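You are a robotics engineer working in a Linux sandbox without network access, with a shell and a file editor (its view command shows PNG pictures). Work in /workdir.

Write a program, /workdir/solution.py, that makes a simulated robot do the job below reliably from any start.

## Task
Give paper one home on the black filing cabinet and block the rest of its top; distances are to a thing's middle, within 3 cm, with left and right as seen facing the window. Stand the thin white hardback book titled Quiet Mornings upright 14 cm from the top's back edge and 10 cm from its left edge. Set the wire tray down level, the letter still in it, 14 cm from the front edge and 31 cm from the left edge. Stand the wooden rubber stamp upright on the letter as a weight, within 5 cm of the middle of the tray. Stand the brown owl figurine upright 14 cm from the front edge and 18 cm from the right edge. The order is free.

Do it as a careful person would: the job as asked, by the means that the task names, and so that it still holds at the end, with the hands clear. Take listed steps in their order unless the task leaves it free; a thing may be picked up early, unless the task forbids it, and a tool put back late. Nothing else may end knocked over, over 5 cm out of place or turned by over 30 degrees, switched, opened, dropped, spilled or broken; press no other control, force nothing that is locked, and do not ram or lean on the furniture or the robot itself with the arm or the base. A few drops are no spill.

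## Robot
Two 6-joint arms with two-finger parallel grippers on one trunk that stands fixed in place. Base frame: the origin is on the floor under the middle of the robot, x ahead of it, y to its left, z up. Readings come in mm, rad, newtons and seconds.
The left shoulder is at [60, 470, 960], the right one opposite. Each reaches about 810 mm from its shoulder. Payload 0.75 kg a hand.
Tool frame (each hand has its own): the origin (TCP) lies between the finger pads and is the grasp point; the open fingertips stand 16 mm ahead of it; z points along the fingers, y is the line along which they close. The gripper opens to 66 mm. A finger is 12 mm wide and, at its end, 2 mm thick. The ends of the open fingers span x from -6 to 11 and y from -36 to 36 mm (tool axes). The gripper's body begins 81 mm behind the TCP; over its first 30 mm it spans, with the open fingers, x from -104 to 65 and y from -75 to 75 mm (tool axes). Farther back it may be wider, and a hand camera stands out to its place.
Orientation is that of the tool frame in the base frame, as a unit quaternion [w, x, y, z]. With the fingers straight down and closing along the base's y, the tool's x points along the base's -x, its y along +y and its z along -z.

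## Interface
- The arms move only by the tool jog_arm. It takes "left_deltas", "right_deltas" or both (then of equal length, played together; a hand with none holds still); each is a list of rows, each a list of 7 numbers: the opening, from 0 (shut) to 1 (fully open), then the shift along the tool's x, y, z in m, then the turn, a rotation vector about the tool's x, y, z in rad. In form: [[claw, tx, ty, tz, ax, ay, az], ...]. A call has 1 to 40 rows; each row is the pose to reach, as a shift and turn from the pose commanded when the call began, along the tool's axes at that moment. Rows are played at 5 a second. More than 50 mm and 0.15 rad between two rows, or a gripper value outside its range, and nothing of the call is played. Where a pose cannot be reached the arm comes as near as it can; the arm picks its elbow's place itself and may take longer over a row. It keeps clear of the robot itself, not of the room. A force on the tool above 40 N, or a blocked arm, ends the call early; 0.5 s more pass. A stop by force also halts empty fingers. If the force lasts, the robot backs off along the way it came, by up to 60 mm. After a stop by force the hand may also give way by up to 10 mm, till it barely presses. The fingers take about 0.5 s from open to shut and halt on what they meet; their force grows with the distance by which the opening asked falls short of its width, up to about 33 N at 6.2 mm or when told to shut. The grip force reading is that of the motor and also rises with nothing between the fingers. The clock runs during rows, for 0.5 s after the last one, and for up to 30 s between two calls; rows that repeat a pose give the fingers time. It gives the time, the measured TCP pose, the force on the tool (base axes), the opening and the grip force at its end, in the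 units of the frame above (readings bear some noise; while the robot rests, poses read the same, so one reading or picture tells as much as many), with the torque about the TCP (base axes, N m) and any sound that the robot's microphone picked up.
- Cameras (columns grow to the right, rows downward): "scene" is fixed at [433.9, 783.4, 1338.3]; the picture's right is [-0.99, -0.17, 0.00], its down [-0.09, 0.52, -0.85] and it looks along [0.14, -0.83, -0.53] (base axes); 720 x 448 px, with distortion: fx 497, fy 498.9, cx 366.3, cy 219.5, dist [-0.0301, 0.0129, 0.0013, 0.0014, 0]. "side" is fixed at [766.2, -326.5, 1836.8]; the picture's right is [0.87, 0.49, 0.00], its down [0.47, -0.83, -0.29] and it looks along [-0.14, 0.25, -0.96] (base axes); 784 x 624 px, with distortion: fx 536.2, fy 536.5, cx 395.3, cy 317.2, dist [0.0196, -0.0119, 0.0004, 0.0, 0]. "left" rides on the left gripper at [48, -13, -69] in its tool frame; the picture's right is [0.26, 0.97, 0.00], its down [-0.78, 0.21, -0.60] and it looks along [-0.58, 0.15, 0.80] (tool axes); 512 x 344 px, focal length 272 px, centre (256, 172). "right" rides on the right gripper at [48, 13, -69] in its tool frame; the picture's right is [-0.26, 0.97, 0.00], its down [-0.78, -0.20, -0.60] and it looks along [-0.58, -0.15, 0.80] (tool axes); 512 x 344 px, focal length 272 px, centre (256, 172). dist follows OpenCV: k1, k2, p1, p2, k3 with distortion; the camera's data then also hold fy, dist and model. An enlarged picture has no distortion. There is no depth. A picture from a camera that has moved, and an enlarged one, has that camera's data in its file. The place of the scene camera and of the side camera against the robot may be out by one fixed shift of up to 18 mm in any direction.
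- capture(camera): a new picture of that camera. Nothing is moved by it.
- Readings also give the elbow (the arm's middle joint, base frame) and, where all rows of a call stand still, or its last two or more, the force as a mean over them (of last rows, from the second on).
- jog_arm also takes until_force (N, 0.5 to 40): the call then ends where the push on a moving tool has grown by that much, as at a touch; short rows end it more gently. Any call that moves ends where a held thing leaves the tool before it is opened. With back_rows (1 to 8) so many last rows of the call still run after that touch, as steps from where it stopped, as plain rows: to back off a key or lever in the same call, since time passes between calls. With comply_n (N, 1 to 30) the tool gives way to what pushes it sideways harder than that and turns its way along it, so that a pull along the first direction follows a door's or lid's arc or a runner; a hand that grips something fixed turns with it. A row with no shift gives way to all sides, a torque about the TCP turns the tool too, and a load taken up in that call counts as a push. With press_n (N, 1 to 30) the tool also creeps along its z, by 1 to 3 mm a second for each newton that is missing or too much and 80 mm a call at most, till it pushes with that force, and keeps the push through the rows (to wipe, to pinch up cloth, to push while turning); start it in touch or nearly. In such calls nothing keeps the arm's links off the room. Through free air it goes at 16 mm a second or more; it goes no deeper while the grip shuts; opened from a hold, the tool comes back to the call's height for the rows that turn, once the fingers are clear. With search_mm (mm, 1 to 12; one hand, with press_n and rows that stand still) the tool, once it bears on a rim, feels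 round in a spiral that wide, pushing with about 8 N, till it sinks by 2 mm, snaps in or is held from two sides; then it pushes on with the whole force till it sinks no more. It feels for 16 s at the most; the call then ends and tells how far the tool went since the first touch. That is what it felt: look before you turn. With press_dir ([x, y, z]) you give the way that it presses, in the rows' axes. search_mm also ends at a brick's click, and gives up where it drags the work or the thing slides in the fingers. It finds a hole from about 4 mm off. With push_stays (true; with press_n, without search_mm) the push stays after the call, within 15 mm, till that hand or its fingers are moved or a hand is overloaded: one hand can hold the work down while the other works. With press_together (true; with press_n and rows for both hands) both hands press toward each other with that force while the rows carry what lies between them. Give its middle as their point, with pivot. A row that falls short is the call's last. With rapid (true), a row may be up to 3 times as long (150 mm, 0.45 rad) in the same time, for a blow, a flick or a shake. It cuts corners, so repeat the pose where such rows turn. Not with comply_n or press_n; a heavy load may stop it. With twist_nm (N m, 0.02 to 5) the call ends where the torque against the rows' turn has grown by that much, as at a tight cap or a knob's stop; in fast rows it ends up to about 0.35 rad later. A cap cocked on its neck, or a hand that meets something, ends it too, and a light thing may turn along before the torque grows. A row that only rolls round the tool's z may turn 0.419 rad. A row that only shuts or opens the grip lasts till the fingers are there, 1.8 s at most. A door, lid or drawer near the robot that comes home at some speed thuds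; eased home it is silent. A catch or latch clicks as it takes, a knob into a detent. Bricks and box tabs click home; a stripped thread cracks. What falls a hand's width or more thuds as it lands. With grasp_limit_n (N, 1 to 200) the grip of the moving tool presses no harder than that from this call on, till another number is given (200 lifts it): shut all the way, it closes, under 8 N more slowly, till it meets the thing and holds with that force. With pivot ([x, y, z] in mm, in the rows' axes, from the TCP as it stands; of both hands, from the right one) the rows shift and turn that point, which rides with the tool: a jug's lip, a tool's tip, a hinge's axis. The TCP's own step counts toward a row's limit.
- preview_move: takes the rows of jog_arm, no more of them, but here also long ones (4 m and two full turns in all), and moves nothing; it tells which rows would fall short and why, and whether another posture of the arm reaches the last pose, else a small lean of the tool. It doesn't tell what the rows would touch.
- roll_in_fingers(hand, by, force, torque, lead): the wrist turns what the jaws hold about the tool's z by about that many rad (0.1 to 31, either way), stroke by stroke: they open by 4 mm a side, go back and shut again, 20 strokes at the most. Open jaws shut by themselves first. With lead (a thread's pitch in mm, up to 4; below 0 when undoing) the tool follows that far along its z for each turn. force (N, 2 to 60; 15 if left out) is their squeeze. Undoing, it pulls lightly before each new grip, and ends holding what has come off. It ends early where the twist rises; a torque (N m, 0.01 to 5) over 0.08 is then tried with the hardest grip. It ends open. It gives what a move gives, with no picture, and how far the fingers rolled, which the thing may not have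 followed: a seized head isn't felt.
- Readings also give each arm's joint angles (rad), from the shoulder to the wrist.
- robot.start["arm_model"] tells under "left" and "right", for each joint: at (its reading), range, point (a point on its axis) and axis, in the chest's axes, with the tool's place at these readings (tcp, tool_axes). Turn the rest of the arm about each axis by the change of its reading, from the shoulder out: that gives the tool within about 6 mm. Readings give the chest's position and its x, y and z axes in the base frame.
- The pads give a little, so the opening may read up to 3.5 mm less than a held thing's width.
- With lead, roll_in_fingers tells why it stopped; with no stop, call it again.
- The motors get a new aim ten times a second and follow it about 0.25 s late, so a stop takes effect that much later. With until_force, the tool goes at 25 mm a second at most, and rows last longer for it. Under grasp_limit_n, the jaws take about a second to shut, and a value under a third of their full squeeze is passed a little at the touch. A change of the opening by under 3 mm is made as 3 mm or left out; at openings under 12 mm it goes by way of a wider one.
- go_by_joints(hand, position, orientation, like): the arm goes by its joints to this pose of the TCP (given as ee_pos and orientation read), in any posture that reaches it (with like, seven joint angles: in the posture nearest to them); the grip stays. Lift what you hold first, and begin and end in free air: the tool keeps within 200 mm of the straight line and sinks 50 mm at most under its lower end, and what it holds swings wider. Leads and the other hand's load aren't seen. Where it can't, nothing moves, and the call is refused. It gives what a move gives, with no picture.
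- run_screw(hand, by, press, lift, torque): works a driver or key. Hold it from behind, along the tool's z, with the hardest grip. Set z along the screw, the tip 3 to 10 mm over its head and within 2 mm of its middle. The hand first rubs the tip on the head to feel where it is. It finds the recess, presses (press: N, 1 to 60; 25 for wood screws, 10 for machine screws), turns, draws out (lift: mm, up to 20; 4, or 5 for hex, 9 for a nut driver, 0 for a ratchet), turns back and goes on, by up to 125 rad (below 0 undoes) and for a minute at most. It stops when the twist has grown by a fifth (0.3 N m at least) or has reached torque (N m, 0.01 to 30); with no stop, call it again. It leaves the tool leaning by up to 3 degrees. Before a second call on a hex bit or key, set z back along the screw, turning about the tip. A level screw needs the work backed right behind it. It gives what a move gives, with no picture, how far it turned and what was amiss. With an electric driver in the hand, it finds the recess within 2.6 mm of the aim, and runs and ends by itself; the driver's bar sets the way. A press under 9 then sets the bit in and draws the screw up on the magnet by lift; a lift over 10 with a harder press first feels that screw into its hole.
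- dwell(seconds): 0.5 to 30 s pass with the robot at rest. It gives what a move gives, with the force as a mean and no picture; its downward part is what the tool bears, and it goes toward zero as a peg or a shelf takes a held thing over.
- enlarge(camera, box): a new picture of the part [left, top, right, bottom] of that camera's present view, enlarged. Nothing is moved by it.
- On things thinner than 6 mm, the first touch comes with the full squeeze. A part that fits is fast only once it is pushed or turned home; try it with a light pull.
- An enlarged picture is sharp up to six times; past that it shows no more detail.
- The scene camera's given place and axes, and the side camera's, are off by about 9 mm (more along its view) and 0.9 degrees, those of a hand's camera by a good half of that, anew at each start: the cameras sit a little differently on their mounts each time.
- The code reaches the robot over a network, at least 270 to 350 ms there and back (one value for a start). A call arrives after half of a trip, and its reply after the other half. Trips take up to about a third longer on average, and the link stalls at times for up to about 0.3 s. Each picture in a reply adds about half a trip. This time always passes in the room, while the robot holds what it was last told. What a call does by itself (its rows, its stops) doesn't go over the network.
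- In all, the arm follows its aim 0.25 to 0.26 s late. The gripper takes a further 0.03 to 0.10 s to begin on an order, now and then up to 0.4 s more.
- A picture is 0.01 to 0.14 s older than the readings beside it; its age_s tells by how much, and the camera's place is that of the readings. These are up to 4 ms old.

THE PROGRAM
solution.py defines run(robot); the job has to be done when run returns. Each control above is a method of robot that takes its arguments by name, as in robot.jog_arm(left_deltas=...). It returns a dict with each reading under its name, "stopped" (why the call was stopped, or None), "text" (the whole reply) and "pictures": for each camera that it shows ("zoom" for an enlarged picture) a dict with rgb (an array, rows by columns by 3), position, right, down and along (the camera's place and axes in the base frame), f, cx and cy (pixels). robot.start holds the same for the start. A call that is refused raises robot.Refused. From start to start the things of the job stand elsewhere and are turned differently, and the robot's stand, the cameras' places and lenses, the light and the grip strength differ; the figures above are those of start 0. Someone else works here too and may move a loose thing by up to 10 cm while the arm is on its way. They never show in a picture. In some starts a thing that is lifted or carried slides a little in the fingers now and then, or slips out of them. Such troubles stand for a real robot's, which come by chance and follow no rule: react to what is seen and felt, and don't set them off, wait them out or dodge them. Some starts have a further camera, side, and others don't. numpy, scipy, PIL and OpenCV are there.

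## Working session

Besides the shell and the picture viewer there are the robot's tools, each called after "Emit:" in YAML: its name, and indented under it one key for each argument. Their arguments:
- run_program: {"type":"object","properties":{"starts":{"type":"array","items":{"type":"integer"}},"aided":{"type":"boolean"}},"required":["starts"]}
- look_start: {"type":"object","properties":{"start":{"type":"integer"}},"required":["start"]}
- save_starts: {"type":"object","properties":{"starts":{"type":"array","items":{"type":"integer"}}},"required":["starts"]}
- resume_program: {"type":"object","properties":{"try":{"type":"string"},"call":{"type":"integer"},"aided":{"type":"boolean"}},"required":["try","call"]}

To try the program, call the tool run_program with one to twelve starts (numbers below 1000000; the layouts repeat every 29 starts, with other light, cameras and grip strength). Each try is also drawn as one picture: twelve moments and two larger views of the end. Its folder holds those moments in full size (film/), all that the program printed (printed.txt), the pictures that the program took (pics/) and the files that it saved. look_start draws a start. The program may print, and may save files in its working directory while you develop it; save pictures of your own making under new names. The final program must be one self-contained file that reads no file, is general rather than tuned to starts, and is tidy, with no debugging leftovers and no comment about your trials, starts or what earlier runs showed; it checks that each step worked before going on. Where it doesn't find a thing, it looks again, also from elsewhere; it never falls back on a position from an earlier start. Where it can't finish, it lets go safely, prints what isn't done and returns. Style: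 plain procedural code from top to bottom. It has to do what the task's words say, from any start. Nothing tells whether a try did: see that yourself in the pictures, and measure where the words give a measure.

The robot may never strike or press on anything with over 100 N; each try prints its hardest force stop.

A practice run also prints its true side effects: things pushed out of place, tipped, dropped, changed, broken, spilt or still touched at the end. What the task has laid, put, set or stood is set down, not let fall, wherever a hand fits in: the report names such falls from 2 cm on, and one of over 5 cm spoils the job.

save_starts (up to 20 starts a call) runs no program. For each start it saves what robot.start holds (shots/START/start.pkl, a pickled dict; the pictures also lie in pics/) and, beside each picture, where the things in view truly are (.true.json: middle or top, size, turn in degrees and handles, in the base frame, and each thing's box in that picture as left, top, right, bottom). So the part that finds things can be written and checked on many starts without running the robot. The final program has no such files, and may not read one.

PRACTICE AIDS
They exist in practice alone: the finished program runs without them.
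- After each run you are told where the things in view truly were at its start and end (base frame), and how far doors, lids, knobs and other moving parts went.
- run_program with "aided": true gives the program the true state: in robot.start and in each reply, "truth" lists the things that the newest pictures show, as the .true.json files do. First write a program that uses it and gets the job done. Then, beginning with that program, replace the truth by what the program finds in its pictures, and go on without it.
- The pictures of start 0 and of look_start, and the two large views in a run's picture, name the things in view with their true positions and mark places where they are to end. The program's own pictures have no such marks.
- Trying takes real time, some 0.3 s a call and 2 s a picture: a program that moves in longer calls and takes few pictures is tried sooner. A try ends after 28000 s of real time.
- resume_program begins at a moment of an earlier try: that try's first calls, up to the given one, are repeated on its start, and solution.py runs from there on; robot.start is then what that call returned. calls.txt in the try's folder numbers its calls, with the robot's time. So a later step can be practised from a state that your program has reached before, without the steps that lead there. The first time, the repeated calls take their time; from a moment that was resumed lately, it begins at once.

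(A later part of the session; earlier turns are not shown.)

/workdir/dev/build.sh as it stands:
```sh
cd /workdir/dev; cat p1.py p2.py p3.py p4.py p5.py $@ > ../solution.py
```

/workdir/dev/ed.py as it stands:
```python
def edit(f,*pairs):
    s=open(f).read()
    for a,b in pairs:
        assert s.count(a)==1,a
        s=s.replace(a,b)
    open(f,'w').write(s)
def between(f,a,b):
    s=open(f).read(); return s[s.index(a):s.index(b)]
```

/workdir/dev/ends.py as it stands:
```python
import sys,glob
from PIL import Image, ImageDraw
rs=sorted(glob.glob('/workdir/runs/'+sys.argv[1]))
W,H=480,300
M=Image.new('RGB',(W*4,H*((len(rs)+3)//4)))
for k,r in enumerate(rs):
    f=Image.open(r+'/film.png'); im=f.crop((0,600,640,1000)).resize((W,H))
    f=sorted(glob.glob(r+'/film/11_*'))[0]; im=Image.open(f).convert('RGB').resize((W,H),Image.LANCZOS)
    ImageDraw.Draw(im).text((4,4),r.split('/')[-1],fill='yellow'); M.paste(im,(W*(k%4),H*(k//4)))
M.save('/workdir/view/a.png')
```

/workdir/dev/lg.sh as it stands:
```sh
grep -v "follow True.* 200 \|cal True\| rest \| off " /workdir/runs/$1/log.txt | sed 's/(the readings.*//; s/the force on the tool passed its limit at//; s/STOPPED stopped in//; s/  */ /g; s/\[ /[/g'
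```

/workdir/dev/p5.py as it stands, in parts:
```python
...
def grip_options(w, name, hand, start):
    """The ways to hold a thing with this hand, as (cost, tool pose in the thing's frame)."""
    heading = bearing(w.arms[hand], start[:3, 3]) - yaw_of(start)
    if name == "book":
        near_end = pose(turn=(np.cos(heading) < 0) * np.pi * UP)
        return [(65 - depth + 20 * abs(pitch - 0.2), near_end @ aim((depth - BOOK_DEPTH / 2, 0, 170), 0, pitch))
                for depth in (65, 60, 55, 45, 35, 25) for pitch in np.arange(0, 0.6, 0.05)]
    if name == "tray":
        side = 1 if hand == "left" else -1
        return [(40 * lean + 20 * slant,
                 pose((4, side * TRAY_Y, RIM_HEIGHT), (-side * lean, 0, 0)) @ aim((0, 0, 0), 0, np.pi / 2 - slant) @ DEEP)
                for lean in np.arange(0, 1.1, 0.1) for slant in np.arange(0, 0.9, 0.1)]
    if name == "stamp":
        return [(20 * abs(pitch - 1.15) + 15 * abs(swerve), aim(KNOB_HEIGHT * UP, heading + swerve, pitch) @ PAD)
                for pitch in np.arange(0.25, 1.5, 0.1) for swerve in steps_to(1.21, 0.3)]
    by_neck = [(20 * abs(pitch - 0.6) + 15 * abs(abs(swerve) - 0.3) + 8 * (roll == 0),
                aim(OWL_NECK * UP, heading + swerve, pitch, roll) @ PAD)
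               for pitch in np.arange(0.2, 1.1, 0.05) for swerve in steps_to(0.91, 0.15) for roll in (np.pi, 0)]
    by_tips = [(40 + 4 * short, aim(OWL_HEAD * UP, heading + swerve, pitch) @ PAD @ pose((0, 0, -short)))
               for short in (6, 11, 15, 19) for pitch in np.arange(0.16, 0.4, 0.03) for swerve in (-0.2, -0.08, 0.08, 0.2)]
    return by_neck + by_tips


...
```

Emit:
resume_program:
  try: "031_start1025"
  call: 155
  aided: true

```text
start 1025: the program ran to its end; ended at 772 s after 209 calls; force stops 1, the hardest at 40 N; side effects: none; picture: runs/034_start1025/film.png
truly, at the start (base frame, mm): hardback book middle [733.0, 129.0, 903.0], turned -90.0 degrees; filing cabinet top top [640.0, -45.0, 780.0], turned -90.0 degrees; wire letter tray middle [497.0, -167.0, 818.0], turned -89.0 degrees; rubber stamp middle [442.0, 277.0, 819.0], turned -6.0 degrees; wire letter tray top [497.0, -166.0, 784.0], turned -89.0 degrees; owl figurine middle [782.0, -268.0, 831.0], turned 15.0 degrees; letter middle [494.0, -166.0, 784.0], its own corners [[388.0, -307.0, 784.0], [604.0, -304.0, 784.0], [600.0, -25.0, 785.0], [384.0, -28.0, 784.0]], 100% lying open
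truly, at the end (base frame, mm): hardback book middle [759.0, 246.0, 903.0], turned -72.0 degrees; filing cabinet top top [640.0, -45.0, 780.0], turned -90.0 degrees; wire letter tray middle [528.0, 42.0, 818.0], turned -90.0 degrees; rubber stamp middle [524.0, 31.0, 823.0], turned -3.0 degrees; wire letter tray top [528.0, 43.0, 784.0], turned -90.0 degrees; owl figurine middle [770.0, -281.0, 831.0], turned 15.0 degrees; granite wedge middle [799.0, -70.0, 794.0], turned 0.0 degrees; letter middle [532.0, 36.0, 784.0], its own corners [[431.0, -108.0, 784.0], [647.0, -98.0, 784.0], [633.0, 181.0, 785.0], [418.0, 171.0, 784.0]], 100% lying open; upper file drawer middle [565.0, -45.0, 547.0], slid to 0.0 (shut 0.0, open 360.0)
truly, parts that move: sixth blind slat turns from 0 (shut) to 85 (open) degrees: 0 at the start, 0 to 0 on the way, 0 at the end; fifth blind slat turns from 0 (shut) to 85 (open) degrees: 0 at the start, 0 to 0 on the way, 0 at the end; seventh blind slat turns from 0 (shut) to 85 (open) degrees: 0 at the start, 0 to 0 on the way, 0 at the end; fourth blind slat turns from 0 (shut) to 85 (open) degrees: 0 at the start, 0 to 0 on the way, 0 at the end; eighth blind slat turns from 0 (shut) to 85 (open) degrees: 0 at the start, 0 to 0 on the way, 0 at the end; third blind slat turns from 0 (shut) to 85 (open) degrees: 0 at the start, 0 to 0 on the way, 0 at the end; second blind slat turns from 0 (shut) to 85 (open) degrees: 0 at the start, 0 to 0 on the way, 0 at the end; first blind slat turns from 0 (shut) to 85 (open) degrees: 0 at the start, 0 to 0 on the way, 0 at the end
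```

```bash
cd /workdir/dev; cp clean_v1.py ../solution.py; sh lg.sh 034_start1025 | grep "RESULT\|shut\|Trace\|Error"
```

```text
[15 401s] shut owl r [768.9 -267.5 871.4] gap 46.8 F [0 1 -3] @15 [782 -268 831] yaw 15.0 z [780 883] tilt 1
[27 428s] RESULT 11 ok @27 [720 -303 831] yaw 14.0 z [780 882] tilt 0 miss [0. -3.]
[40 449s] shut owl r [707. -301.4 875.9] gap 47.0 F [1 0 -3] @40 [720 -302 831] yaw 14.0 z [780 883] tilt 1
[52 476s] RESULT 13 ok @52 [770 -278 831] yaw 15.0 z [780 882] tilt 0 miss [0. 2.]
[64 495s] shut owl r [755.7 -275.3 875.4] gap 47.0 F [-1 0 -2] @64 [770 -276 832] yaw 15.0 z [780 883] tilt 1
[85 540s] RESULT 15 ok @85 [720 -300 831] yaw 14.0 z [780 882] tilt 0 miss [0. 0.]
[101 567s] shut owl r [704.4 -300. 875.2] gap 46.8 F [5 1 -1] @101 [720 -301 831] yaw 14.0 z [780 882] tilt 0
[110 585s] RESULT 15 an arm was stopped in row 6 (right hand): the held @110 [728 -299 831] yaw 11.0 z [780 882] tilt 0 miss [-42. -19.]
[123 606s] shut owl r [709.9 -300.3 877.7] gap 46.6 F [0 0 -2] @123 [728 -301 831] yaw 11.0 z [780 882] tilt 0
[141 644s] RESULT 17 ok @141 [720 -299 831] yaw 12.0 z [780 882] tilt 0 miss [0. 1.]
[152 661s] shut owl r [703.1 -299.1 873.7] gap 46.8 F [0 0 0] @152 [720 -300 831] yaw 11.0 z [780 883] tilt 1
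[164 687s] RESULT 17 ok @164 [771 -279 831] yaw 13.0 z [780 882] tilt 0 miss [1. 1.]
[175 704s] shut owl r [752.7 -279. 875.7] gap 46.8 F [7 3 -3] @175 [771 -279 832] yaw 14.0 z [780 883] tilt 1
[183 721s] RESULT 19 an arm was stopped in row 12 (right hand): the hel @183 [738 -288 831] yaw 15.0 z [780 882] tilt 0 miss [18. 12.]
[195 740s] shut owl r [720.4 -286.5 874.7] gap 46.8 F [2 0 0] @195 [738 -288 831] yaw 15.0 z [780 882] tilt 0
[209 770s] RESULT 19 ok @209 [770 -281 831] yaw 15.0 z [780 882] tilt 0 miss [0. -1.]
```

```bash
cd /workdir/dev; python - <<'E'
from ed import edit
edit('p5.py',('for short in (6, 11, 15, 19)','for short in (6, 11, 16)'))
E
sh build.sh; cp ../solution.py clean_v2.py; diff clean_v1.py clean_v2.py; awk 'length>125' ../solution.py
```

```text
454,455c454,455
<     if name == w.held:
<         return np.hstack([slides(np.eye(3)), screws(np.eye(3), foot)])
---
>     if name == w.held:  # it hangs from its knob, so it stays upright
>         return np.hstack([slides(UP[None]), screws(UP[None], foot)])
636a637,644
> def within_reach(arm, T):
>     """The pose T, drawn back along the fingers by the little that it may lie beyond the arm's reach."""
>     for back in range(9):
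>         if solve(arm, T @ pose((0, 0, 1 - back)), arm.q) is not None:
>             return T @ pose((0, 0, -back))
>     return T
> 
> 
875a884,887
>     if name == w.held == "stamp":  # so near the camera, a short slide is a long way in the picture
>         drops = poses(np.outer(np.arange(-16, 5), UP), np.zeros((1, 3)))
>         on_edge, in_view = sum(match(pic, SHAPES[name], before[name], drops, 11) for pic in pics)
>         w.things[name] = drops[np.argmax(on_edge / np.sqrt(in_view + 100))] @ before[name]
915c927
<                for short in (6, 12, 17, 22) for pitch in np.arange(0.2, 0.5, 0.05) for swerve in (-0.25, -0.15, 0.15, 0.25)]
---
>                for short in (6, 11, 16) for pitch in np.arange(0.16, 0.4, 0.03) for swerve in (-0.2, -0.08, 0.08, 0.2)]
994c1006
<     return {hand: seen[hand] @ pair[0] for hand, pair in grips.items()}
---
>     return {hand: within_reach(w.arms[hand], seen[hand] @ pair[0]) for hand, pair in grips.items()}
1051c1063
<     """Bring the stamp upright to just over the letter; pressed on at a slant, it would drive the paper from under it."""
---
>     """Bring the stamp to just over the letter; pressed on, it would drive the paper from under it."""
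1055c1067
<         w.things["stamp"] = true_tool(arm) @ inv(tool) @ hold.end
---
>         w.things["stamp"] = hanging = true_tool(arm) @ inv(tool) @ hold.end
1057,1060c1069,1070
<         righted = hold.end @ inv(seen[hand]) @ true_tool(arm) if seen else None
<         sure = seen and all(solve(arm, pose(height * UP) @ righted, arm.q) is not None for height in (30, 8))
<         tool = righted if sure else tool
<         for height in (18, 12, 8) if sure else (20, 13):
---
>         slid = (hanging - seen[hand])[2, 3] if seen else 3.0
>         for height in np.array([18, 13, 9]) + max(slid, slid / 2):  # where look and readings differ, stay on the high side
```

Emit:
run_program:
  starts: [2000,2001,2002,2003,2004,2005,2006,2007,2008,2009]
  aided: false

```text
start 2000: the program ran to its end; ended at 474 s after 195 calls; force stops 3, the hardest at 40 N; side effects: none; picture: runs/035_start2000/film.png
truly, at the start (base frame, mm): hardback book middle [683.0, 129.0, 903.0], turned -90.0 degrees; filing cabinet top top [590.0, -45.0, 780.0], turned -90.0 degrees; wire letter tray middle [482.0, -199.0, 818.0], turned -89.0 degrees; rubber stamp middle [464.0, 293.0, 819.0], turned 27.0 degrees; wire letter tray top [482.0, -198.0, 784.0], turned -89.0 degrees; owl figurine middle [770.0, -317.0, 831.0], turned 58.0 degrees; drinking glass middle [546.0, 746.0, 840.0], turned -90.0 degrees; mouse wheel middle [400.0, 662.0, 803.0], turned to 0.0 degrees (shut 0.0, open 360.0); computer mouse middle [377.0, 669.0, 796.0], turned -106.0 degrees; pad star key middle [405.0, 881.0, 795.0], slid to -0.0 (shut 0.0, open 1.0); pad slash key middle [427.0, 882.0, 795.0], slid to -0.0 (shut 0.0, open 1.0); pad minus key middle [384.0, 880.0, 795.0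], slid to -0.0 (shut 0.0, open 1.0); pad plus key middle [363.0, 880.0, 795.0], slid to -0.0 (shut 0.0, open 1.0); power key middle [448.0, 893.0, 795.0], slid to -0.0 (shut 0.0, open 1.0); pad six key middle [405.0, 901.0, 795.0], slid to -0.0 (shut 0.0, open 1.0); pad nine key middle [426.0, 902.0, 795.0], slid to -0.0 (shut 0.0, open 1.0)
truly, at the end (base frame, mm): hardback book middle [709.0, 251.0, 903.0], turned -68.0 degrees; filing cabinet top top [590.0, -45.0, 780.0], turned -90.0 degrees; wire letter tray middle [477.0, 43.0, 818.0], turned -90.0 degrees; rubber stamp middle [478.0, 43.0, 823.0], turned 23.0 degrees; wire letter tray top [477.0, 43.0, 784.0], turned -90.0 degrees; owl figurine middle [475.0, -258.0, 831.0], turned 50.0 degrees
truly, parts that move: mouse wheel turns from 0 (shut) to 360 (open) degrees: 0 at the start, 0 to 0 on the way, 0 at the end; pad star key slides from 0 (shut) to 1 (open) mm: -0 at the start, -0 to -0 on the way, -0 at the end; pad slash key slides from 0 (shut) to 1 (open) mm: -0 at the start, -0 to -0 on the way, -0 at the end; pad minus key slides from 0 (shut) to 1 (open) mm: -0 at the start, -0 to -0 on the way, -0 at the end; pad plus key slides from 0 (shut) to 1 (open) mm: -0 at the start, -0 to -0 on the way, -0 at the end; power key slides from 0 (shut) to 1 (open) mm: -0 at the start, -0 to -0 on the way, -0 at the end; pad six key slides from 0 (shut) to 1 (open) mm: -0 at the start, -0 to -0 on the way, -0 at the end; pad nine key slides from 0 (shut) to 1 (open) mm: -0 at the start, -0 to -0 on the way, -0 at the end
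All is in place.

start 2001: the program ran to its end; ended at 570 s after 215 calls; force stops 0; side effects: none; picture: runs/035_start2001/film.png
truly, at the start (base frame, mm): hardback book middle [733.0, 129.0, 903.0], turned -90.0 degrees; filing cabinet top top [640.0, -45.0, 780.0], turned -90.0 degrees; wire letter tray middle [530.0, -272.0, 818.0], turned -89.0 degrees; rubber stamp middle [505.0, 204.0, 819.0], turned -36.0 degrees; wire letter tray top [530.0, -271.0, 784.0], turned -89.0 degrees; owl figurine middle [720.0, -368.0, 831.0], turned -86.0 degrees; mouse mat middle [393.0, 692.0, 784.0], turned -90.0 degrees; computer mouse middle [427.0, 669.0, 796.0], turned -106.0 degrees; mouse wheel middle [450.0, 662.0, 803.0], turned to 0.0 degrees (shut 0.0, open 360.0); stylus middle [288.0, 699.0, 781.0], turned -90.0 degrees; small eraser middle [275.0, 690.0, 780.0], turned -88.0 degrees; memory stick middle [301.0, 777.0, 782.0], turned -86.0 degrees; letter middle [527.0, -271.0, 784.0], its own corners [[421.0, -413.0, 784.0], [637.0, -409.0, 784.0], [632.0, -130.0, 785.0], [417.0, -134.0, 784.0]], 100% lying open; pad plus key middle [413.0, 880.0, 795.0], slid to -0.0 (shut 0.0, open 1.0); pad minus key middle [434.0, 880.0, 795.0], slid to -0.0 (shut 0.0, open 1.0); pad equals key middle [412.0, 899.0, 795.0], slid to -0.0 (shut 0.0, open 1.0)
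truly, at the end (base frame, mm): hardback book middle [758.0, 247.0, 903.0], turned -71.0 degrees; filing cabinet top top [640.0, -45.0, 780.0], turned -90.0 degrees; wire letter tray middle [530.0, 40.0, 818.0], turned -90.0 degrees; rubber stamp middle [530.0, 36.0, 823.0], turned -25.0 degrees; wire letter tray top [530.0, 40.0, 784.0], turned -90.0 degrees; owl figurine middle [528.0, -258.0, 831.0], turned -72.0 degrees
truly, parts that move: mouse wheel turns from 0 (shut) to 360 (open) degrees: 0 at the start, 0 to 0 on the way, 0 at the end; pad plus key slides from 0 (shut) to 1 (open) mm: -0 at the start, -0 to -0 on the way, -0 at the end; pad minus key slides from 0 (shut) to 1 (open) mm: -0 at the start, -0 to -0 on the way, -0 at the end; pad equals key slides from 0 (shut) to 1 (open) mm: -0 at the start, -0 to -0 on the way, -0 at the end; sixth blind slat turns from 0 (shut) to 85 (open) degrees: 0 at the start, 0 to 0 on the way, 0 at the end; fifth blind slat turns from 0 (shut) to 85 (open) degrees: 0 at the start, 0 to 0 on the way, 0 at the end; seventh blind slat turns from 0 (shut) to 85 (open) degrees: 0 at the start, 0 to 0 on the way, 0 at the end; fourth blind slat turns from 0 (shut) to 85 (open) degrees: 0 at the start, 0 to 0 on the way, 0 at the end
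All is in place.

start 2002: the program ran to its end; ended at 545 s after 213 calls; force stops 0; side effects: none; picture: runs/035_start2002/film.png
truly, at the start (base frame, mm): hardback book middle [683.0, 179.0, 903.0], turned -90.0 degrees; filing cabinet top top [590.0, 5.0, 780.0], turned -90.0 degrees; wire letter tray middle [462.0, -238.0, 818.0], turned -89.0 degrees; rubber stamp middle [535.0, 300.0, 819.0], turned 37.0 degrees; wire letter tray top [462.0, -237.0, 784.0], turned -89.0 degrees; owl figurine middle [737.0, -193.0, 831.0], turned 87.0 degrees; letter middle [459.0, -237.0, 784.0], its own corners [[353.0, -378.0, 784.0], [569.0, -375.0, 784.0], [565.0, -96.0, 785.0], [349.0, -99.0, 784.0]], 100% lying open
truly, at the end (base frame, mm): hardback book middle [708.0, 297.0, 903.0], turned -70.0 degrees; filing cabinet top top [590.0, 5.0, 780.0], turned -90.0 degrees; wire letter tray middle [482.0, 90.0, 818.0], turned -90.0 degrees; rubber stamp middle [480.0, 93.0, 823.0], turned 40.0 degrees; wire letter tray top [482.0, 91.0, 784.0], turned -90.0 degrees; owl figurine middle [471.0, -207.0, 831.0], turned 97.0 degrees
truly, parts that move: seventh blind slat turns from 0 (shut) to 85 (open) degrees: 0 at the start, 0 to 0 on the way, 0 at the end; eighth blind slat turns from 0 (shut) to 85 (open) degrees: 0 at the start, 0 to 0 on the way, 0 at the end; sixth blind slat turns from 0 (shut) to 85 (open) degrees: 0 at the start, 0 to 0 on the way, 0 at the end; ninth blind slat turns from 0 (shut) to 85 (open) degrees: 0 at the start, 0 to 0 on the way, 0 at the end; fifth blind slat turns from 0 (shut) to 85 (open) degrees: 0 at the start, 0 to 0 on the way, 0 at the end; fourth blind slat turns from 0 (shut) to 85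 (open) degrees: 0 at the start, 0 to 0 on the way, 0 at the end; third blind slat turns from 0 (shut) to 85 (open) degrees: 0 at the start, 0 to 0 on the way, 0 at the end; tenth blind slat turns from 0 (shut) to 85 (open) degrees: 0 at the start, 0 to 0 on the way, 0 at the end
All is in place.

start 2003: the program ran to its end; ended at 443 s after 180 calls; force stops 0; side effects: none; picture: runs/035_start2003/film.png
truly, at the start (base frame, mm): hardback book middle [683.0, 129.0, 903.0], turned -90.0 degrees; filing cabinet top top [590.0, -45.0, 780.0], turned -90.0 degrees; wire letter tray middle [481.0, -116.0, 818.0], turned -89.0 degrees; rubber stamp middle [359.0, 293.0, 819.0], turned -110.0 degrees; wire letter tray top [481.0, -115.0, 784.0], turned -89.0 degrees; owl figurine middle [783.0, -346.0, 831.0], turned -18.0 degrees; letter middle [478.0, -115.0, 784.0], its own corners [[372.0, -256.0, 784.0], [588.0, -253.0, 784.0], [584.0, 26.0, 785.0], [368.0, 23.0, 784.0]], 100% lying open
truly, at the end (base frame, mm): hardback book middle [706.0, 250.0, 903.0], turned -68.0 degrees; filing cabinet top top [590.0, -45.0, 780.0], turned -90.0 degrees; wire letter tray middle [479.0, 42.0, 818.0], turned -90.0 degrees; rubber stamp middle [478.0, 36.0, 823.0], turned -103.0 degrees; wire letter tray top [478.0, 43.0, 784.0], turned -90.0 degrees; owl figurine middle [476.0, -255.0, 831.0], turned -23.0 degrees
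truly, parts that move: seventh blind slat turns from 0 (shut) to 85 (open) degrees: 0 at the start, 0 to 0 on the way, 0 at the end; eighth blind slat turns from 0 (shut) to 85 (open) degrees: 0 at the start, 0 to 0 on the way, 0 at the end; sixth blind slat turns from 0 (shut) to 85 (open) degrees: 0 at the start, 0 to 0 on the way, 0 at the end; fifth blind slat turns from 0 (shut) to 85 (open) degrees: 0 at the start, 0 to 0 on the way, 0 at the end; fourth blind slat turns from 0 (shut) to 85 (open) degrees: 0 at the start, 0 to 0 on the way, 0 at the end; third blind slat turns from 0 (shut) to 85 (open) degrees: 0 at the start, 0 to 0 on the way, 0 at the end; second blind slat turns from 0 (shut) to 85 (open) degrees: 0 at the start, 0 to 0 on the way, 0 at the end; first blind slat turns from 0 (shut) to 85 (open) degrees: 0 at the start, 0 to 0 on the way, 0 at the end
All is in place.

start 2004: the program ran to its end; ended at 566 s after 219 calls; force stops 1, the hardest at 40 N; side effects: none; picture: runs/035_start2004/film.png
truly, at the start (base frame, mm): hardback book middle [683.0, 179.0, 903.0], turned -90.0 degrees; filing cabinet top top [590.0, 5.0, 780.0], turned -90.0 degrees; wire letter tray middle [429.0, -252.0, 818.0], turned -89.0 degrees; rubber stamp middle [569.0, 338.0, 819.0], turned 130.0 degrees; wire letter tray top [429.0, -251.0, 784.0], turned -89.0 degrees; owl figurine middle [783.0, -222.0, 831.0], turned 69.0 degrees; mouse wheel middle [400.0, 712.0, 803.0], turned to 0.0 degrees (shut 0.0, open 360.0); computer mouse middle [377.0, 719.0, 796.0], turned -106.0 degrees; mouse mat middle [343.0, 742.0, 784.0], turned -90.0 degrees; letter middle [426.0, -251.0, 784.0], its own corners [[320.0, -392.0,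 784.0], [536.0, -389.0, 784.0], [531.0, -110.0, 785.0], [316.0, -114.0, 784.0]], 100% lying open; memory stick middle [251.0, 827.0, 782.0], turned -86.0 degrees; drinking glass middle [546.0, 796.0, 840.0], turned -90.0 degrees; pad plus key middle [363.0, 930.0, 795.0], slid to -0.0 (shut 0.0, open 1.0); pad minus key middle [384.0, 930.0, 795.0], slid to -0.0 (shut 0.0, open 1.0); pad star key middle [405.0, 931.0, 795.0], slid to -0.0 (shut 0.0, open 1.0); pad equals key middle [362.0, 949.0, 795.0], slid to -0.0 (shut 0.0, open 1.0)
truly, at the end (base frame, mm): hardback book middle [706.0, 299.0, 903.0], turned -70.0 degrees; filing cabinet top top [590.0, 5.0, 780.0], turned -90.0 degrees; wire letter tray middle [482.0, 85.0, 818.0], turned -90.0 degrees; rubber stamp middle [483.0, 79.0, 823.0], turned 152.0 degrees; wire letter tray top [482.0, 86.0, 784.0], turned -90.0 degrees; owl figurine middle [476.0, -210.0, 831.0], turned 57.0 degrees
truly, parts that move: mouse wheel turns from 0 (shut) to 360 (open) degrees: 0 at the start, 0 to 0 on the way, 0 at the end; pad plus key slides from 0 (shut) to 1 (open) mm: -0 at the start, -0 to -0 on the way, -0 at the end; pad minus key slides from 0 (shut) to 1 (open) mm: -0 at the start, -0 to -0 on the way, -0 at the end; pad star key slides from 0 (shut) to 1 (open) mm: -0 at the start, -0 to -0 on the way, -0 at the end; pad equals key slides from 0 (shut) to 1 (open) mm: -0 at the start, -0 to -0 on the way, -0 at the end; seventh blind slat turns from 0 (shut) to 85 (open) degrees: 0 at the start, 0 to 0 on the way, 0 at the end; eighth blind slat turns from 0 (shut) to 85 (open) degrees: 0 at the start, 0 to 0 on the way, 0 at the end; sixth blind slat turns from 0 (shut) to 85 (open) degrees: 0 at the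 start, 0 to 0 on the way, 0 at the end
All is in place.

start 2005: the program ran to its end; ended at 562 s after 220 calls; force stops 1, the hardest at 40 N; side effects: none; picture: runs/035_start2005/film.png
truly, at the start (base frame, mm): hardback book middle [683.0, 179.0, 903.0], turned -90.0 degrees; filing cabinet top top [590.0, 5.0, 780.0], turned -90.0 degrees; wire letter tray middle [451.0, -260.0, 818.0], turned -89.0 degrees; rubber stamp middle [575.0, 292.0, 819.0], turned -143.0 degrees; wire letter tray top [451.0, -259.0, 784.0], turned -89.0 degrees; owl figurine middle [769.0, -286.0, 831.0], turned -43.0 degrees; mouse wheel middle [400.0, 712.0, 803.0], turned to 0.0 degrees (shut 0.0, open 360.0); computer mouse middle [377.0, 719.0, 796.0], turned -106.0 degrees; mouse mat middle [343.0, 742.0, 784.0], turned -90.0 degrees; stylus middle [238.0, 749.0, 781.0], turned -90.0 degrees; small eraser middle [225.0, 740.0, 780.0], turned -88.0 degrees; memory stick middle [251.0, 827.0, 782.0], turned -86.0 degrees; drinking glass middle [546.0, 796.0, 840.0], turned -90.0 degrees; pad plus key middle [363.0, 930.0, 795.0], slid to -0.0 (shut 0.0, open 1.0); pad minus key middle [384.0, 930.0, 795.0], slid to -0.0 (shut 0.0, open 1.0); pad star key middle [405.0, 931.0, 795.0], slid to -0.0 (shut 0.0, open 1.0)
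truly, at the end (base frame, mm): hardback book middle [711.0, 299.0, 903.0], turned -70.0 degrees; filing cabinet top top [590.0, 5.0, 780.0], turned -90.0 degrees; wire letter tray middle [483.0, 91.0, 818.0], turned -90.0 degrees; rubber stamp middle [478.0, 91.0, 823.0], turned -165.0 degrees; wire letter tray top [483.0, 92.0, 784.0], turned -90.0 degrees; owl figurine middle [475.0, -205.0, 831.0], turned -50.0 degrees
truly, parts that move: mouse wheel turns from 0 (shut) to 360 (open) degrees: 0 at the start, 0 to 0 on the way, 0 at the end; pad plus key slides from 0 (shut) to 1 (open) mm: -0 at the start, -0 to -0 on the way, -0 at the end; pad minus key slides from 0 (shut) to 1 (open) mm: -0 at the start, -0 to -0 on the way, -0 at the end; pad star key slides from 0 (shut) to 1 (open) mm: -0 at the start, -0 to -0 on the way, -0 at the end; seventh blind slat turns from 0 (shut) to 85 (open) degrees: 0 at the start, 0 to 0 on the way, 0 at the end; eighth blind slat turns from 0 (shut) to 85 (open) degrees: 0 at the start, 0 to 0 on the way, 0 at the end; sixth blind slat turns from 0 (shut) to 85 (open) degrees: 0 at the start, 0 to 0 on the way, 0 at the end; ninth blind slat turns from 0 (shut) to 85 (open) degrees: 0 at the start, 0 to 0 on the way, 0 at the end
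All is in place.

start 2006: the program ran to its end; ended at 441 s after 178 calls; force stops 0; side effects: none; picture: runs/035_start2006/film.png
truly, at the start (base frame, mm): hardback book middle [683.0, 179.0, 903.0], turned -90.0 degrees; filing cabinet top top [590.0, 5.0, 780.0], turned -90.0 degrees; wire letter tray middle [448.0, -189.0, 818.0], turned -89.0 degrees; rubber stamp middle [406.0, 359.0, 819.0], turned 139.0 degrees; wire letter tray top [448.0, -188.0, 784.0], turned -89.0 degrees; owl figurine middle [752.0, -298.0, 831.0], turned 177.0 degrees; letter middle [445.0, -188.0, 784.0], its own corners [[339.0, -329.0, 784.0], [555.0, -326.0, 784.0], [551.0, -47.0, 785.0], [335.0, -50.0, 784.0]], 100% lying open
truly, at the end (base frame, mm): hardback book middle [711.0, 299.0, 903.0], turned -70.0 degrees; filing cabinet top top [590.0, 5.0, 780.0], turned -90.0 degrees; wire letter tray middle [479.0, 92.0, 818.0], turned -90.0 degrees; rubber stamp middle [475.0, 96.0, 823.0], turned 143.0 degrees; wire letter tray top [479.0, 93.0, 784.0], turned -90.0 degrees; owl figurine middle [474.0, -206.0, 831.0], turned 172.0 degrees
truly, parts that move: seventh blind slat turns from 0 (shut) to 85 (open) degrees: 0 at the start, 0 to 0 on the way, 0 at the end; eighth blind slat turns from 0 (shut) to 85 (open) degrees: 0 at the start, 0 to 0 on the way, 0 at the end; sixth blind slat turns from 0 (shut) to 85 (open) degrees: 0 at the start, 0 to 0 on the way, 0 at the end; fifth blind slat turns from 0 (shut) to 85 (open) degrees: 0 at the start, 0 to 0 on the way, 0 at the end; fourth blind slat turns from 0 (shut) to 85 (open) degrees: 0 at the start, 0 to 0 on the way, 0 at the end; third blind slat turns from 0 (shut)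 to 85 (open) degrees: 0 at the start, 0 to 0 on the way, 0 at the end; second blind slat turns from 0 (shut) to 85 (open) degrees: 0 at the start, 0 to 0 on the way, 0 at the end; first blind slat turns from 0 (shut) to 85 (open) degrees: 0 at the start, 0 to 0 on the way, 0 at the end
All is in place.

start 2007: the program ran to its end; ended at 456 s after 182 calls; force stops 0; side effects: none; picture: runs/035_start2007/film.png
truly, at the start (base frame, mm): hardback book middle [683.0, 179.0, 903.0], turned -90.0 degrees; filing cabinet top top [590.0, 5.0, 780.0], turned -90.0 degrees; wire letter tray middle [476.0, -151.0, 818.0], turned -89.0 degrees; rubber stamp middle [378.0, 352.0, 819.0], turned -71.0 degrees; wire letter tray top [476.0, -150.0, 784.0], turned -89.0 degrees; owl figurine middle [751.0, -339.0, 831.0], turned 26.0 degrees; letter middle [473.0, -150.0, 784.0], its own corners [[367.0, -291.0, 784.0], [583.0, -288.0, 784.0], [579.0, -9.0, 785.0], [363.0, -13.0, 784.0]], 100% lying open; mouse wheel middle [400.0, 712.0, 803.0], turned to 0.0 degrees (shut 0.0, open 360.0); computer mouse middle [377.0, 719.0, 796.0], turned -106.0 degrees; mouse mat middle [343.0, 742.0, 784.0], turned -90.0 degrees; memory stick middle [251.0, 827.0, 782.0], turned -86.0 degrees; drinking glass middle [546.0, 796.0, 840.0], turned -90.0 degrees; pad plus key middle [363.0, 930.0, 795.0], slid to -0.0 (shut 0.0, open 1.0); pad minus key middle [384.0, 930.0, 795.0], slid to -0.0 (shut 0.0, open 1.0); pad star key middle [405.0, 931.0, 795.0], slid to -0.0 (shut 0.0, open 1.0); pad equals key middle [362.0, 949.0, 795.0], slid to -0.0 (shut 0.0, open 1.0)
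truly, at the end (base frame, mm): hardback book middle [708.0, 297.0, 903.0], turned -72.0 degrees; filing cabinet top top [590.0, 5.0, 780.0], turned -90.0 degrees; wire letter tray middle [478.0, 95.0, 818.0], turned -90.0 degrees; rubber stamp middle [480.0, 97.0, 823.0], turned -68.0 degrees; wire letter tray top [478.0, 96.0, 784.0], turned -90.0 degrees; owl figurine middle [472.0, -208.0, 831.0], turned 23.0 degrees
truly, parts that move: mouse wheel turns from 0 (shut) to 360 (open) degrees: 0 at the start, 0 to 0 on the way, 0 at the end; pad plus key slides from 0 (shut) to 1 (open) mm: -0 at the start, -0 to -0 on the way, -0 at the end; pad minus key slides from 0 (shut) to 1 (open) mm: -0 at the start, -0 to -0 on the way, -0 at the end; pad star key slides from 0 (shut) to 1 (open) mm: -0 at the start, -0 to -0 on the way, -0 at the end; pad equals key slides from 0 (shut) to 1 (open) mm: -0 at the start, -0 to -0 on the way, -0 at the end; seventh blind slat turns from 0 (shut) to 85 (open) degrees: 0 at the start, 0 to 0 on the way, 0 at the end; eighth blind slat turns from 0 (shut) to 85 (open) degrees: 0 at the start, 0 to 0 on the way, 0 at the end; sixth blind slat turns from 0 (shut) to 85 (open) degrees: 0 at the start, 0 to 0 on the way, 0 at the end
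All is in place.

start 2008: the program ran to its end; ended at 489 s after 209 calls; force stops 0; side effects: none; picture: runs/035_start2008/film.png
truly, at the start (base frame, mm): hardback book middle [683.0, 129.0, 903.0], turned -90.0 degrees; filing cabinet top top [590.0, -45.0, 780.0], turned -90.0 degrees; wire letter tray middle [448.0, -124.0, 818.0], turned -89.0 degrees; rubber stamp middle [493.0, 284.0, 819.0], turned 152.0 degrees; wire letter tray top [448.0, -123.0, 784.0], turned -89.0 degrees; owl figurine middle [649.0, -275.0, 831.0], turned -136.0 degrees; letter middle [445.0, -123.0, 784.0], its own corners [[339.0, -264.0, 784.0], [555.0, -261.0, 784.0], [551.0, 18.0, 785.0], [335.0, 15.0, 784.0]], 100% lying open
truly, at the end (base frame, mm): hardback book middle [701.0, 247.0, 903.0], turned -69.0 degrees; filing cabinet top top [590.0, -45.0, 780.0], turned -90.0 degrees; wire letter tray middle [480.0, 40.0, 818.0], turned -90.0 degrees; rubber stamp middle [477.0, 40.0, 823.0], turned 151.0 degrees; wire letter tray top [479.0, 40.0, 784.0], turned -90.0 degrees; owl figurine middle [476.0, -259.0, 831.0], turned -125.0 degrees
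truly, parts that move: seventh blind slat turns from 0 (shut) to 85 (open) degrees: 0 at the start, 0 to 0 on the way, 0 at the end; eighth blind slat turns from 0 (shut) to 85 (open) degrees: 0 at the start, 0 to 0 on the way, 0 at the end; sixth blind slat turns from 0 (shut) to 85 (open) degrees: 0 at the start, 0 to 0 on the way, 0 at the end; fifth blind slat turns from 0 (shut) to 85 (open) degrees: 0 at the start, 0 to 0 on the way, 0 at the end; fourth blind slat turns from 0 (shut) to 85 (open) degrees: 0 at the start, 0 to 0 on the way, 0 at the end; third blind slat turns from 0 (shut) to 85 (open) degrees: 0 at the start, 0 to 0 on the way, 0 at the end; second blind slat turns from 0 (shut) to 85 (open) degrees: 0 at the start, 0 to 0 on the way, 0 at the end; first blind slat turns from 0 (shut) to 85 (open) degrees: 0 at the start, 0 to 0 on the way, 0 at the end
The owl: an arm was stopped in row 10 (right hand): the held thing left the tool; the commanded pose is now the measured one.
All is in place.

start 2009: the program ran to its end; ended at 519 s after 211 calls; force stops 0; side effects: none; picture: runs/035_start2009/film.png
truly, at the start (base frame, mm): hardback book middle [683.0, 179.0, 903.0], turned -90.0 degrees; filing cabinet top top [590.0, 5.0, 780.0], turned -90.0 degrees; wire letter tray middle [464.0, -186.0, 818.0], turned -89.0 degrees; rubber stamp middle [595.0, 349.0, 819.0], turned 98.0 degrees; wire letter tray top [464.0, -185.0, 784.0], turned -89.0 degrees; owl figurine middle [726.0, -307.0, 831.0], turned 20.0 degrees; letter middle [461.0, -185.0, 784.0], its own corners [[355.0, -326.0, 784.0], [571.0, -323.0, 784.0], [567.0, -44.0, 785.0], [351.0, -48.0, 784.0]], 100% lying open
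truly, at the end (base frame, mm): hardback book middle [710.0, 293.0, 903.0], turned -72.0 degrees; filing cabinet top top [590.0, 5.0, 780.0], turned -90.0 degrees; wire letter tray middle [478.0, 92.0, 818.0], turned -90.0 degrees; rubber stamp middle [475.0, 91.0, 823.0], turned 112.0 degrees; wire letter tray top [478.0, 93.0, 784.0], turned -90.0 degrees; owl figurine middle [471.0, -204.0, 831.0], turned 14.0 degrees
truly, parts that move: seventh blind slat turns from 0 (shut) to 85 (open) degrees: 0 at the start, 0 to 0 on the way, 0 at the end; eighth blind slat turns from 0 (shut) to 85 (open) degrees: 0 at the start, 0 to 0 on the way, 0 at the end; sixth blind slat turns from 0 (shut) to 85 (open) degrees: 0 at the start, 0 to 0 on the way, 0 at the end; ninth blind slat turns from 0 (shut) to 85 (open) degrees: 0 at the start, 0 to 0 on the way, 0 at the end; fifth blind slat turns from 0 (shut) to 85 (open) degrees: 0 at the start, 0 to 0 on the way, 0 at the end; fourth blind slat turns from 0 (shut) to 85 (open) degrees: 0 at the start, 0 to 0 on the way, 0 at the end; third blind slat turns from 0 (shut) to 85 (open) degrees: 0 at the start, 0 to 0 on the way, 0 at the end; second blind slat turns from 0 (shut) to 85 (open) degrees: 0 at the start, 0 to 0 on the way, 0 at the end
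All is in place.
```

```bash
cd /workdir; cmp solution.py dev/clean_v2.py && echo same; python dev/ends.py '035_*'; python - <<'E'
import numpy as np
R={2000:((590,-45),(709,251),(477,43),(478,43),(475,-258)),2001:((640,-45),(758,247),(530,40),(530,36),(528,-258)),
2002:((590,5),(708,297),(482,90),(480,93),(471,-207)),2003:((590,-45),(706,250),(479,42),(478,36),(476,-255)),
2004:((590,5),(706,299),(482,85),(483,79),(476,-210)),2005:((590,5),(711,299),(483,91),(478,91),(475,-205)),
2006:((590,5),(711,299),(479,92),(475,96),(474,-206)),2007:((590,5),(708,297),(478,95),(480,97),(472,-208)),
2008:((590,-45),(701,247),(480,40),(477,40),(476,-259)),2009:((590,5),(710,293),(478,92),(475,91),(471,-204))}
print(np.max([[np.hypot(*d) for d in (b-c-(115,295),t-c-(-115,85),s-t,o-c-(-115,-215))] for c,b,t,s,o in np.array(list(R.values()))],axis=0).round(1))
E
grep -n "open(\|pickle\|truth\|import \|print(" solution.py
```

```text
same
[8.6 8.6 6.1 7.2]
7:from types import SimpleNamespace
9:import cv2
10:import numpy as np
11:from scipy.spatial import ConvexHull
12:from scipy.spatial.transform import Rotation
1176:            print(f"The {step[0]}: {trouble}.")
1188:        print(f"Stopped: {trouble}.")
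1190:    print("Not done, or not seen in place: " + ", ".join(undone) if undone else "All is in place.")
```

View /workdir/view/a.png

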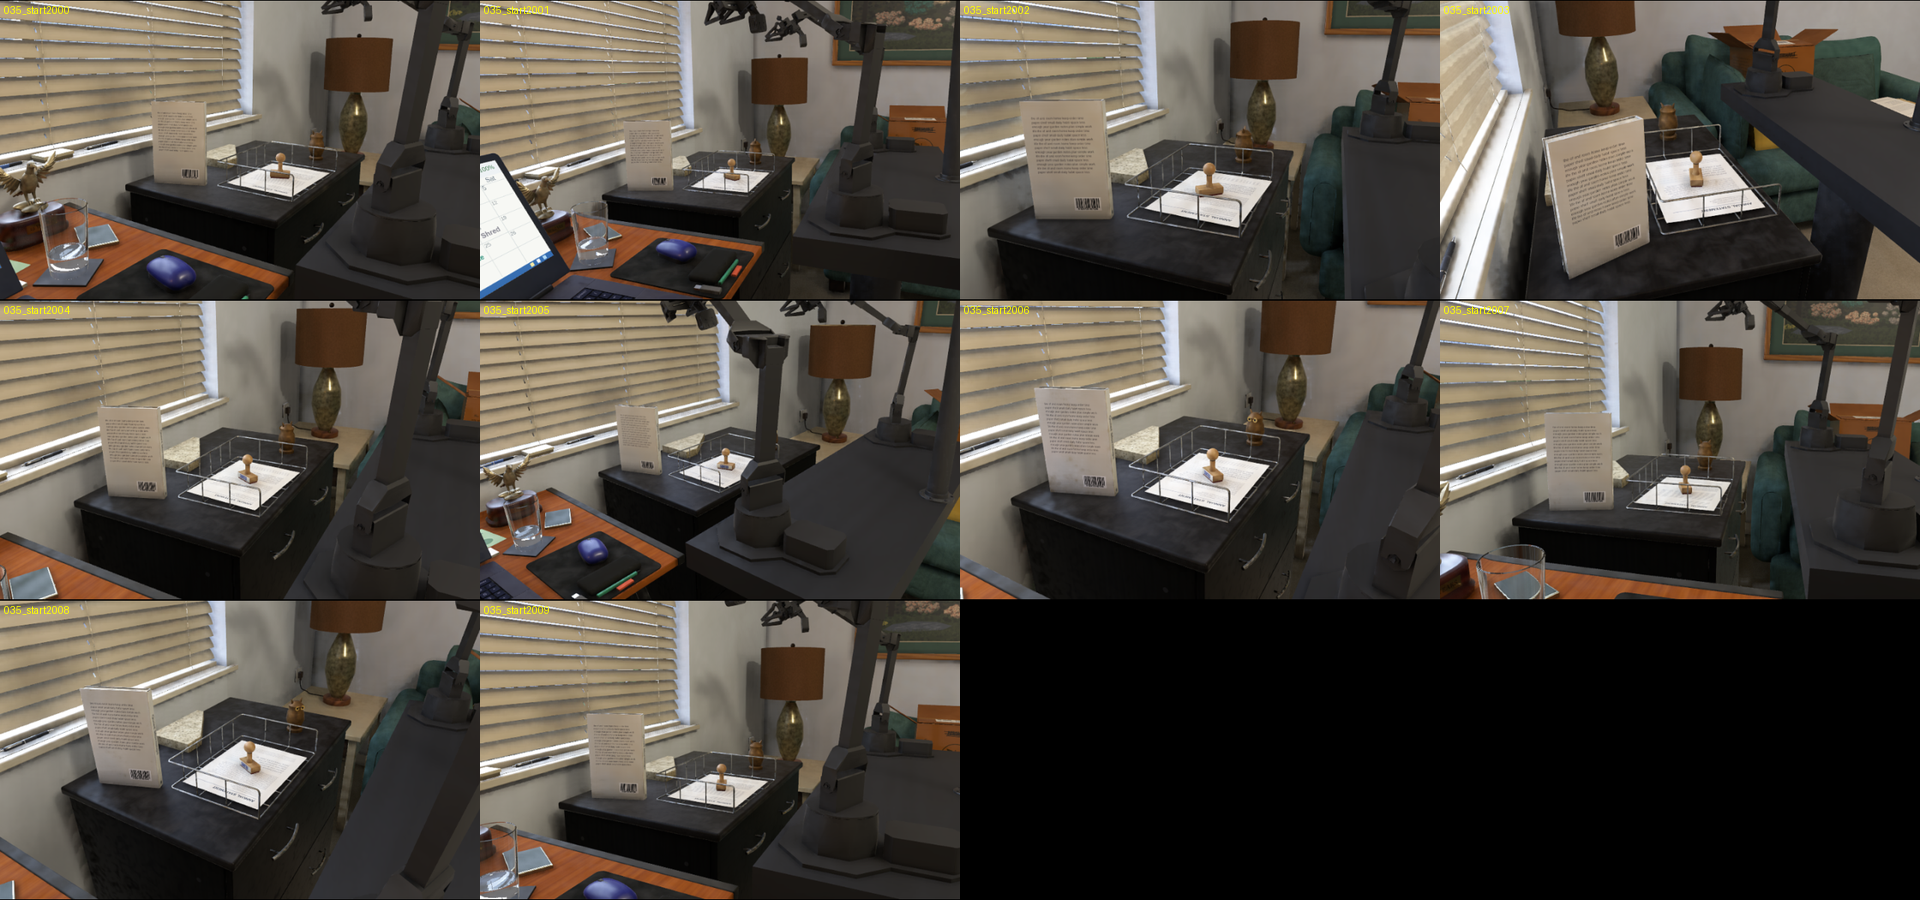

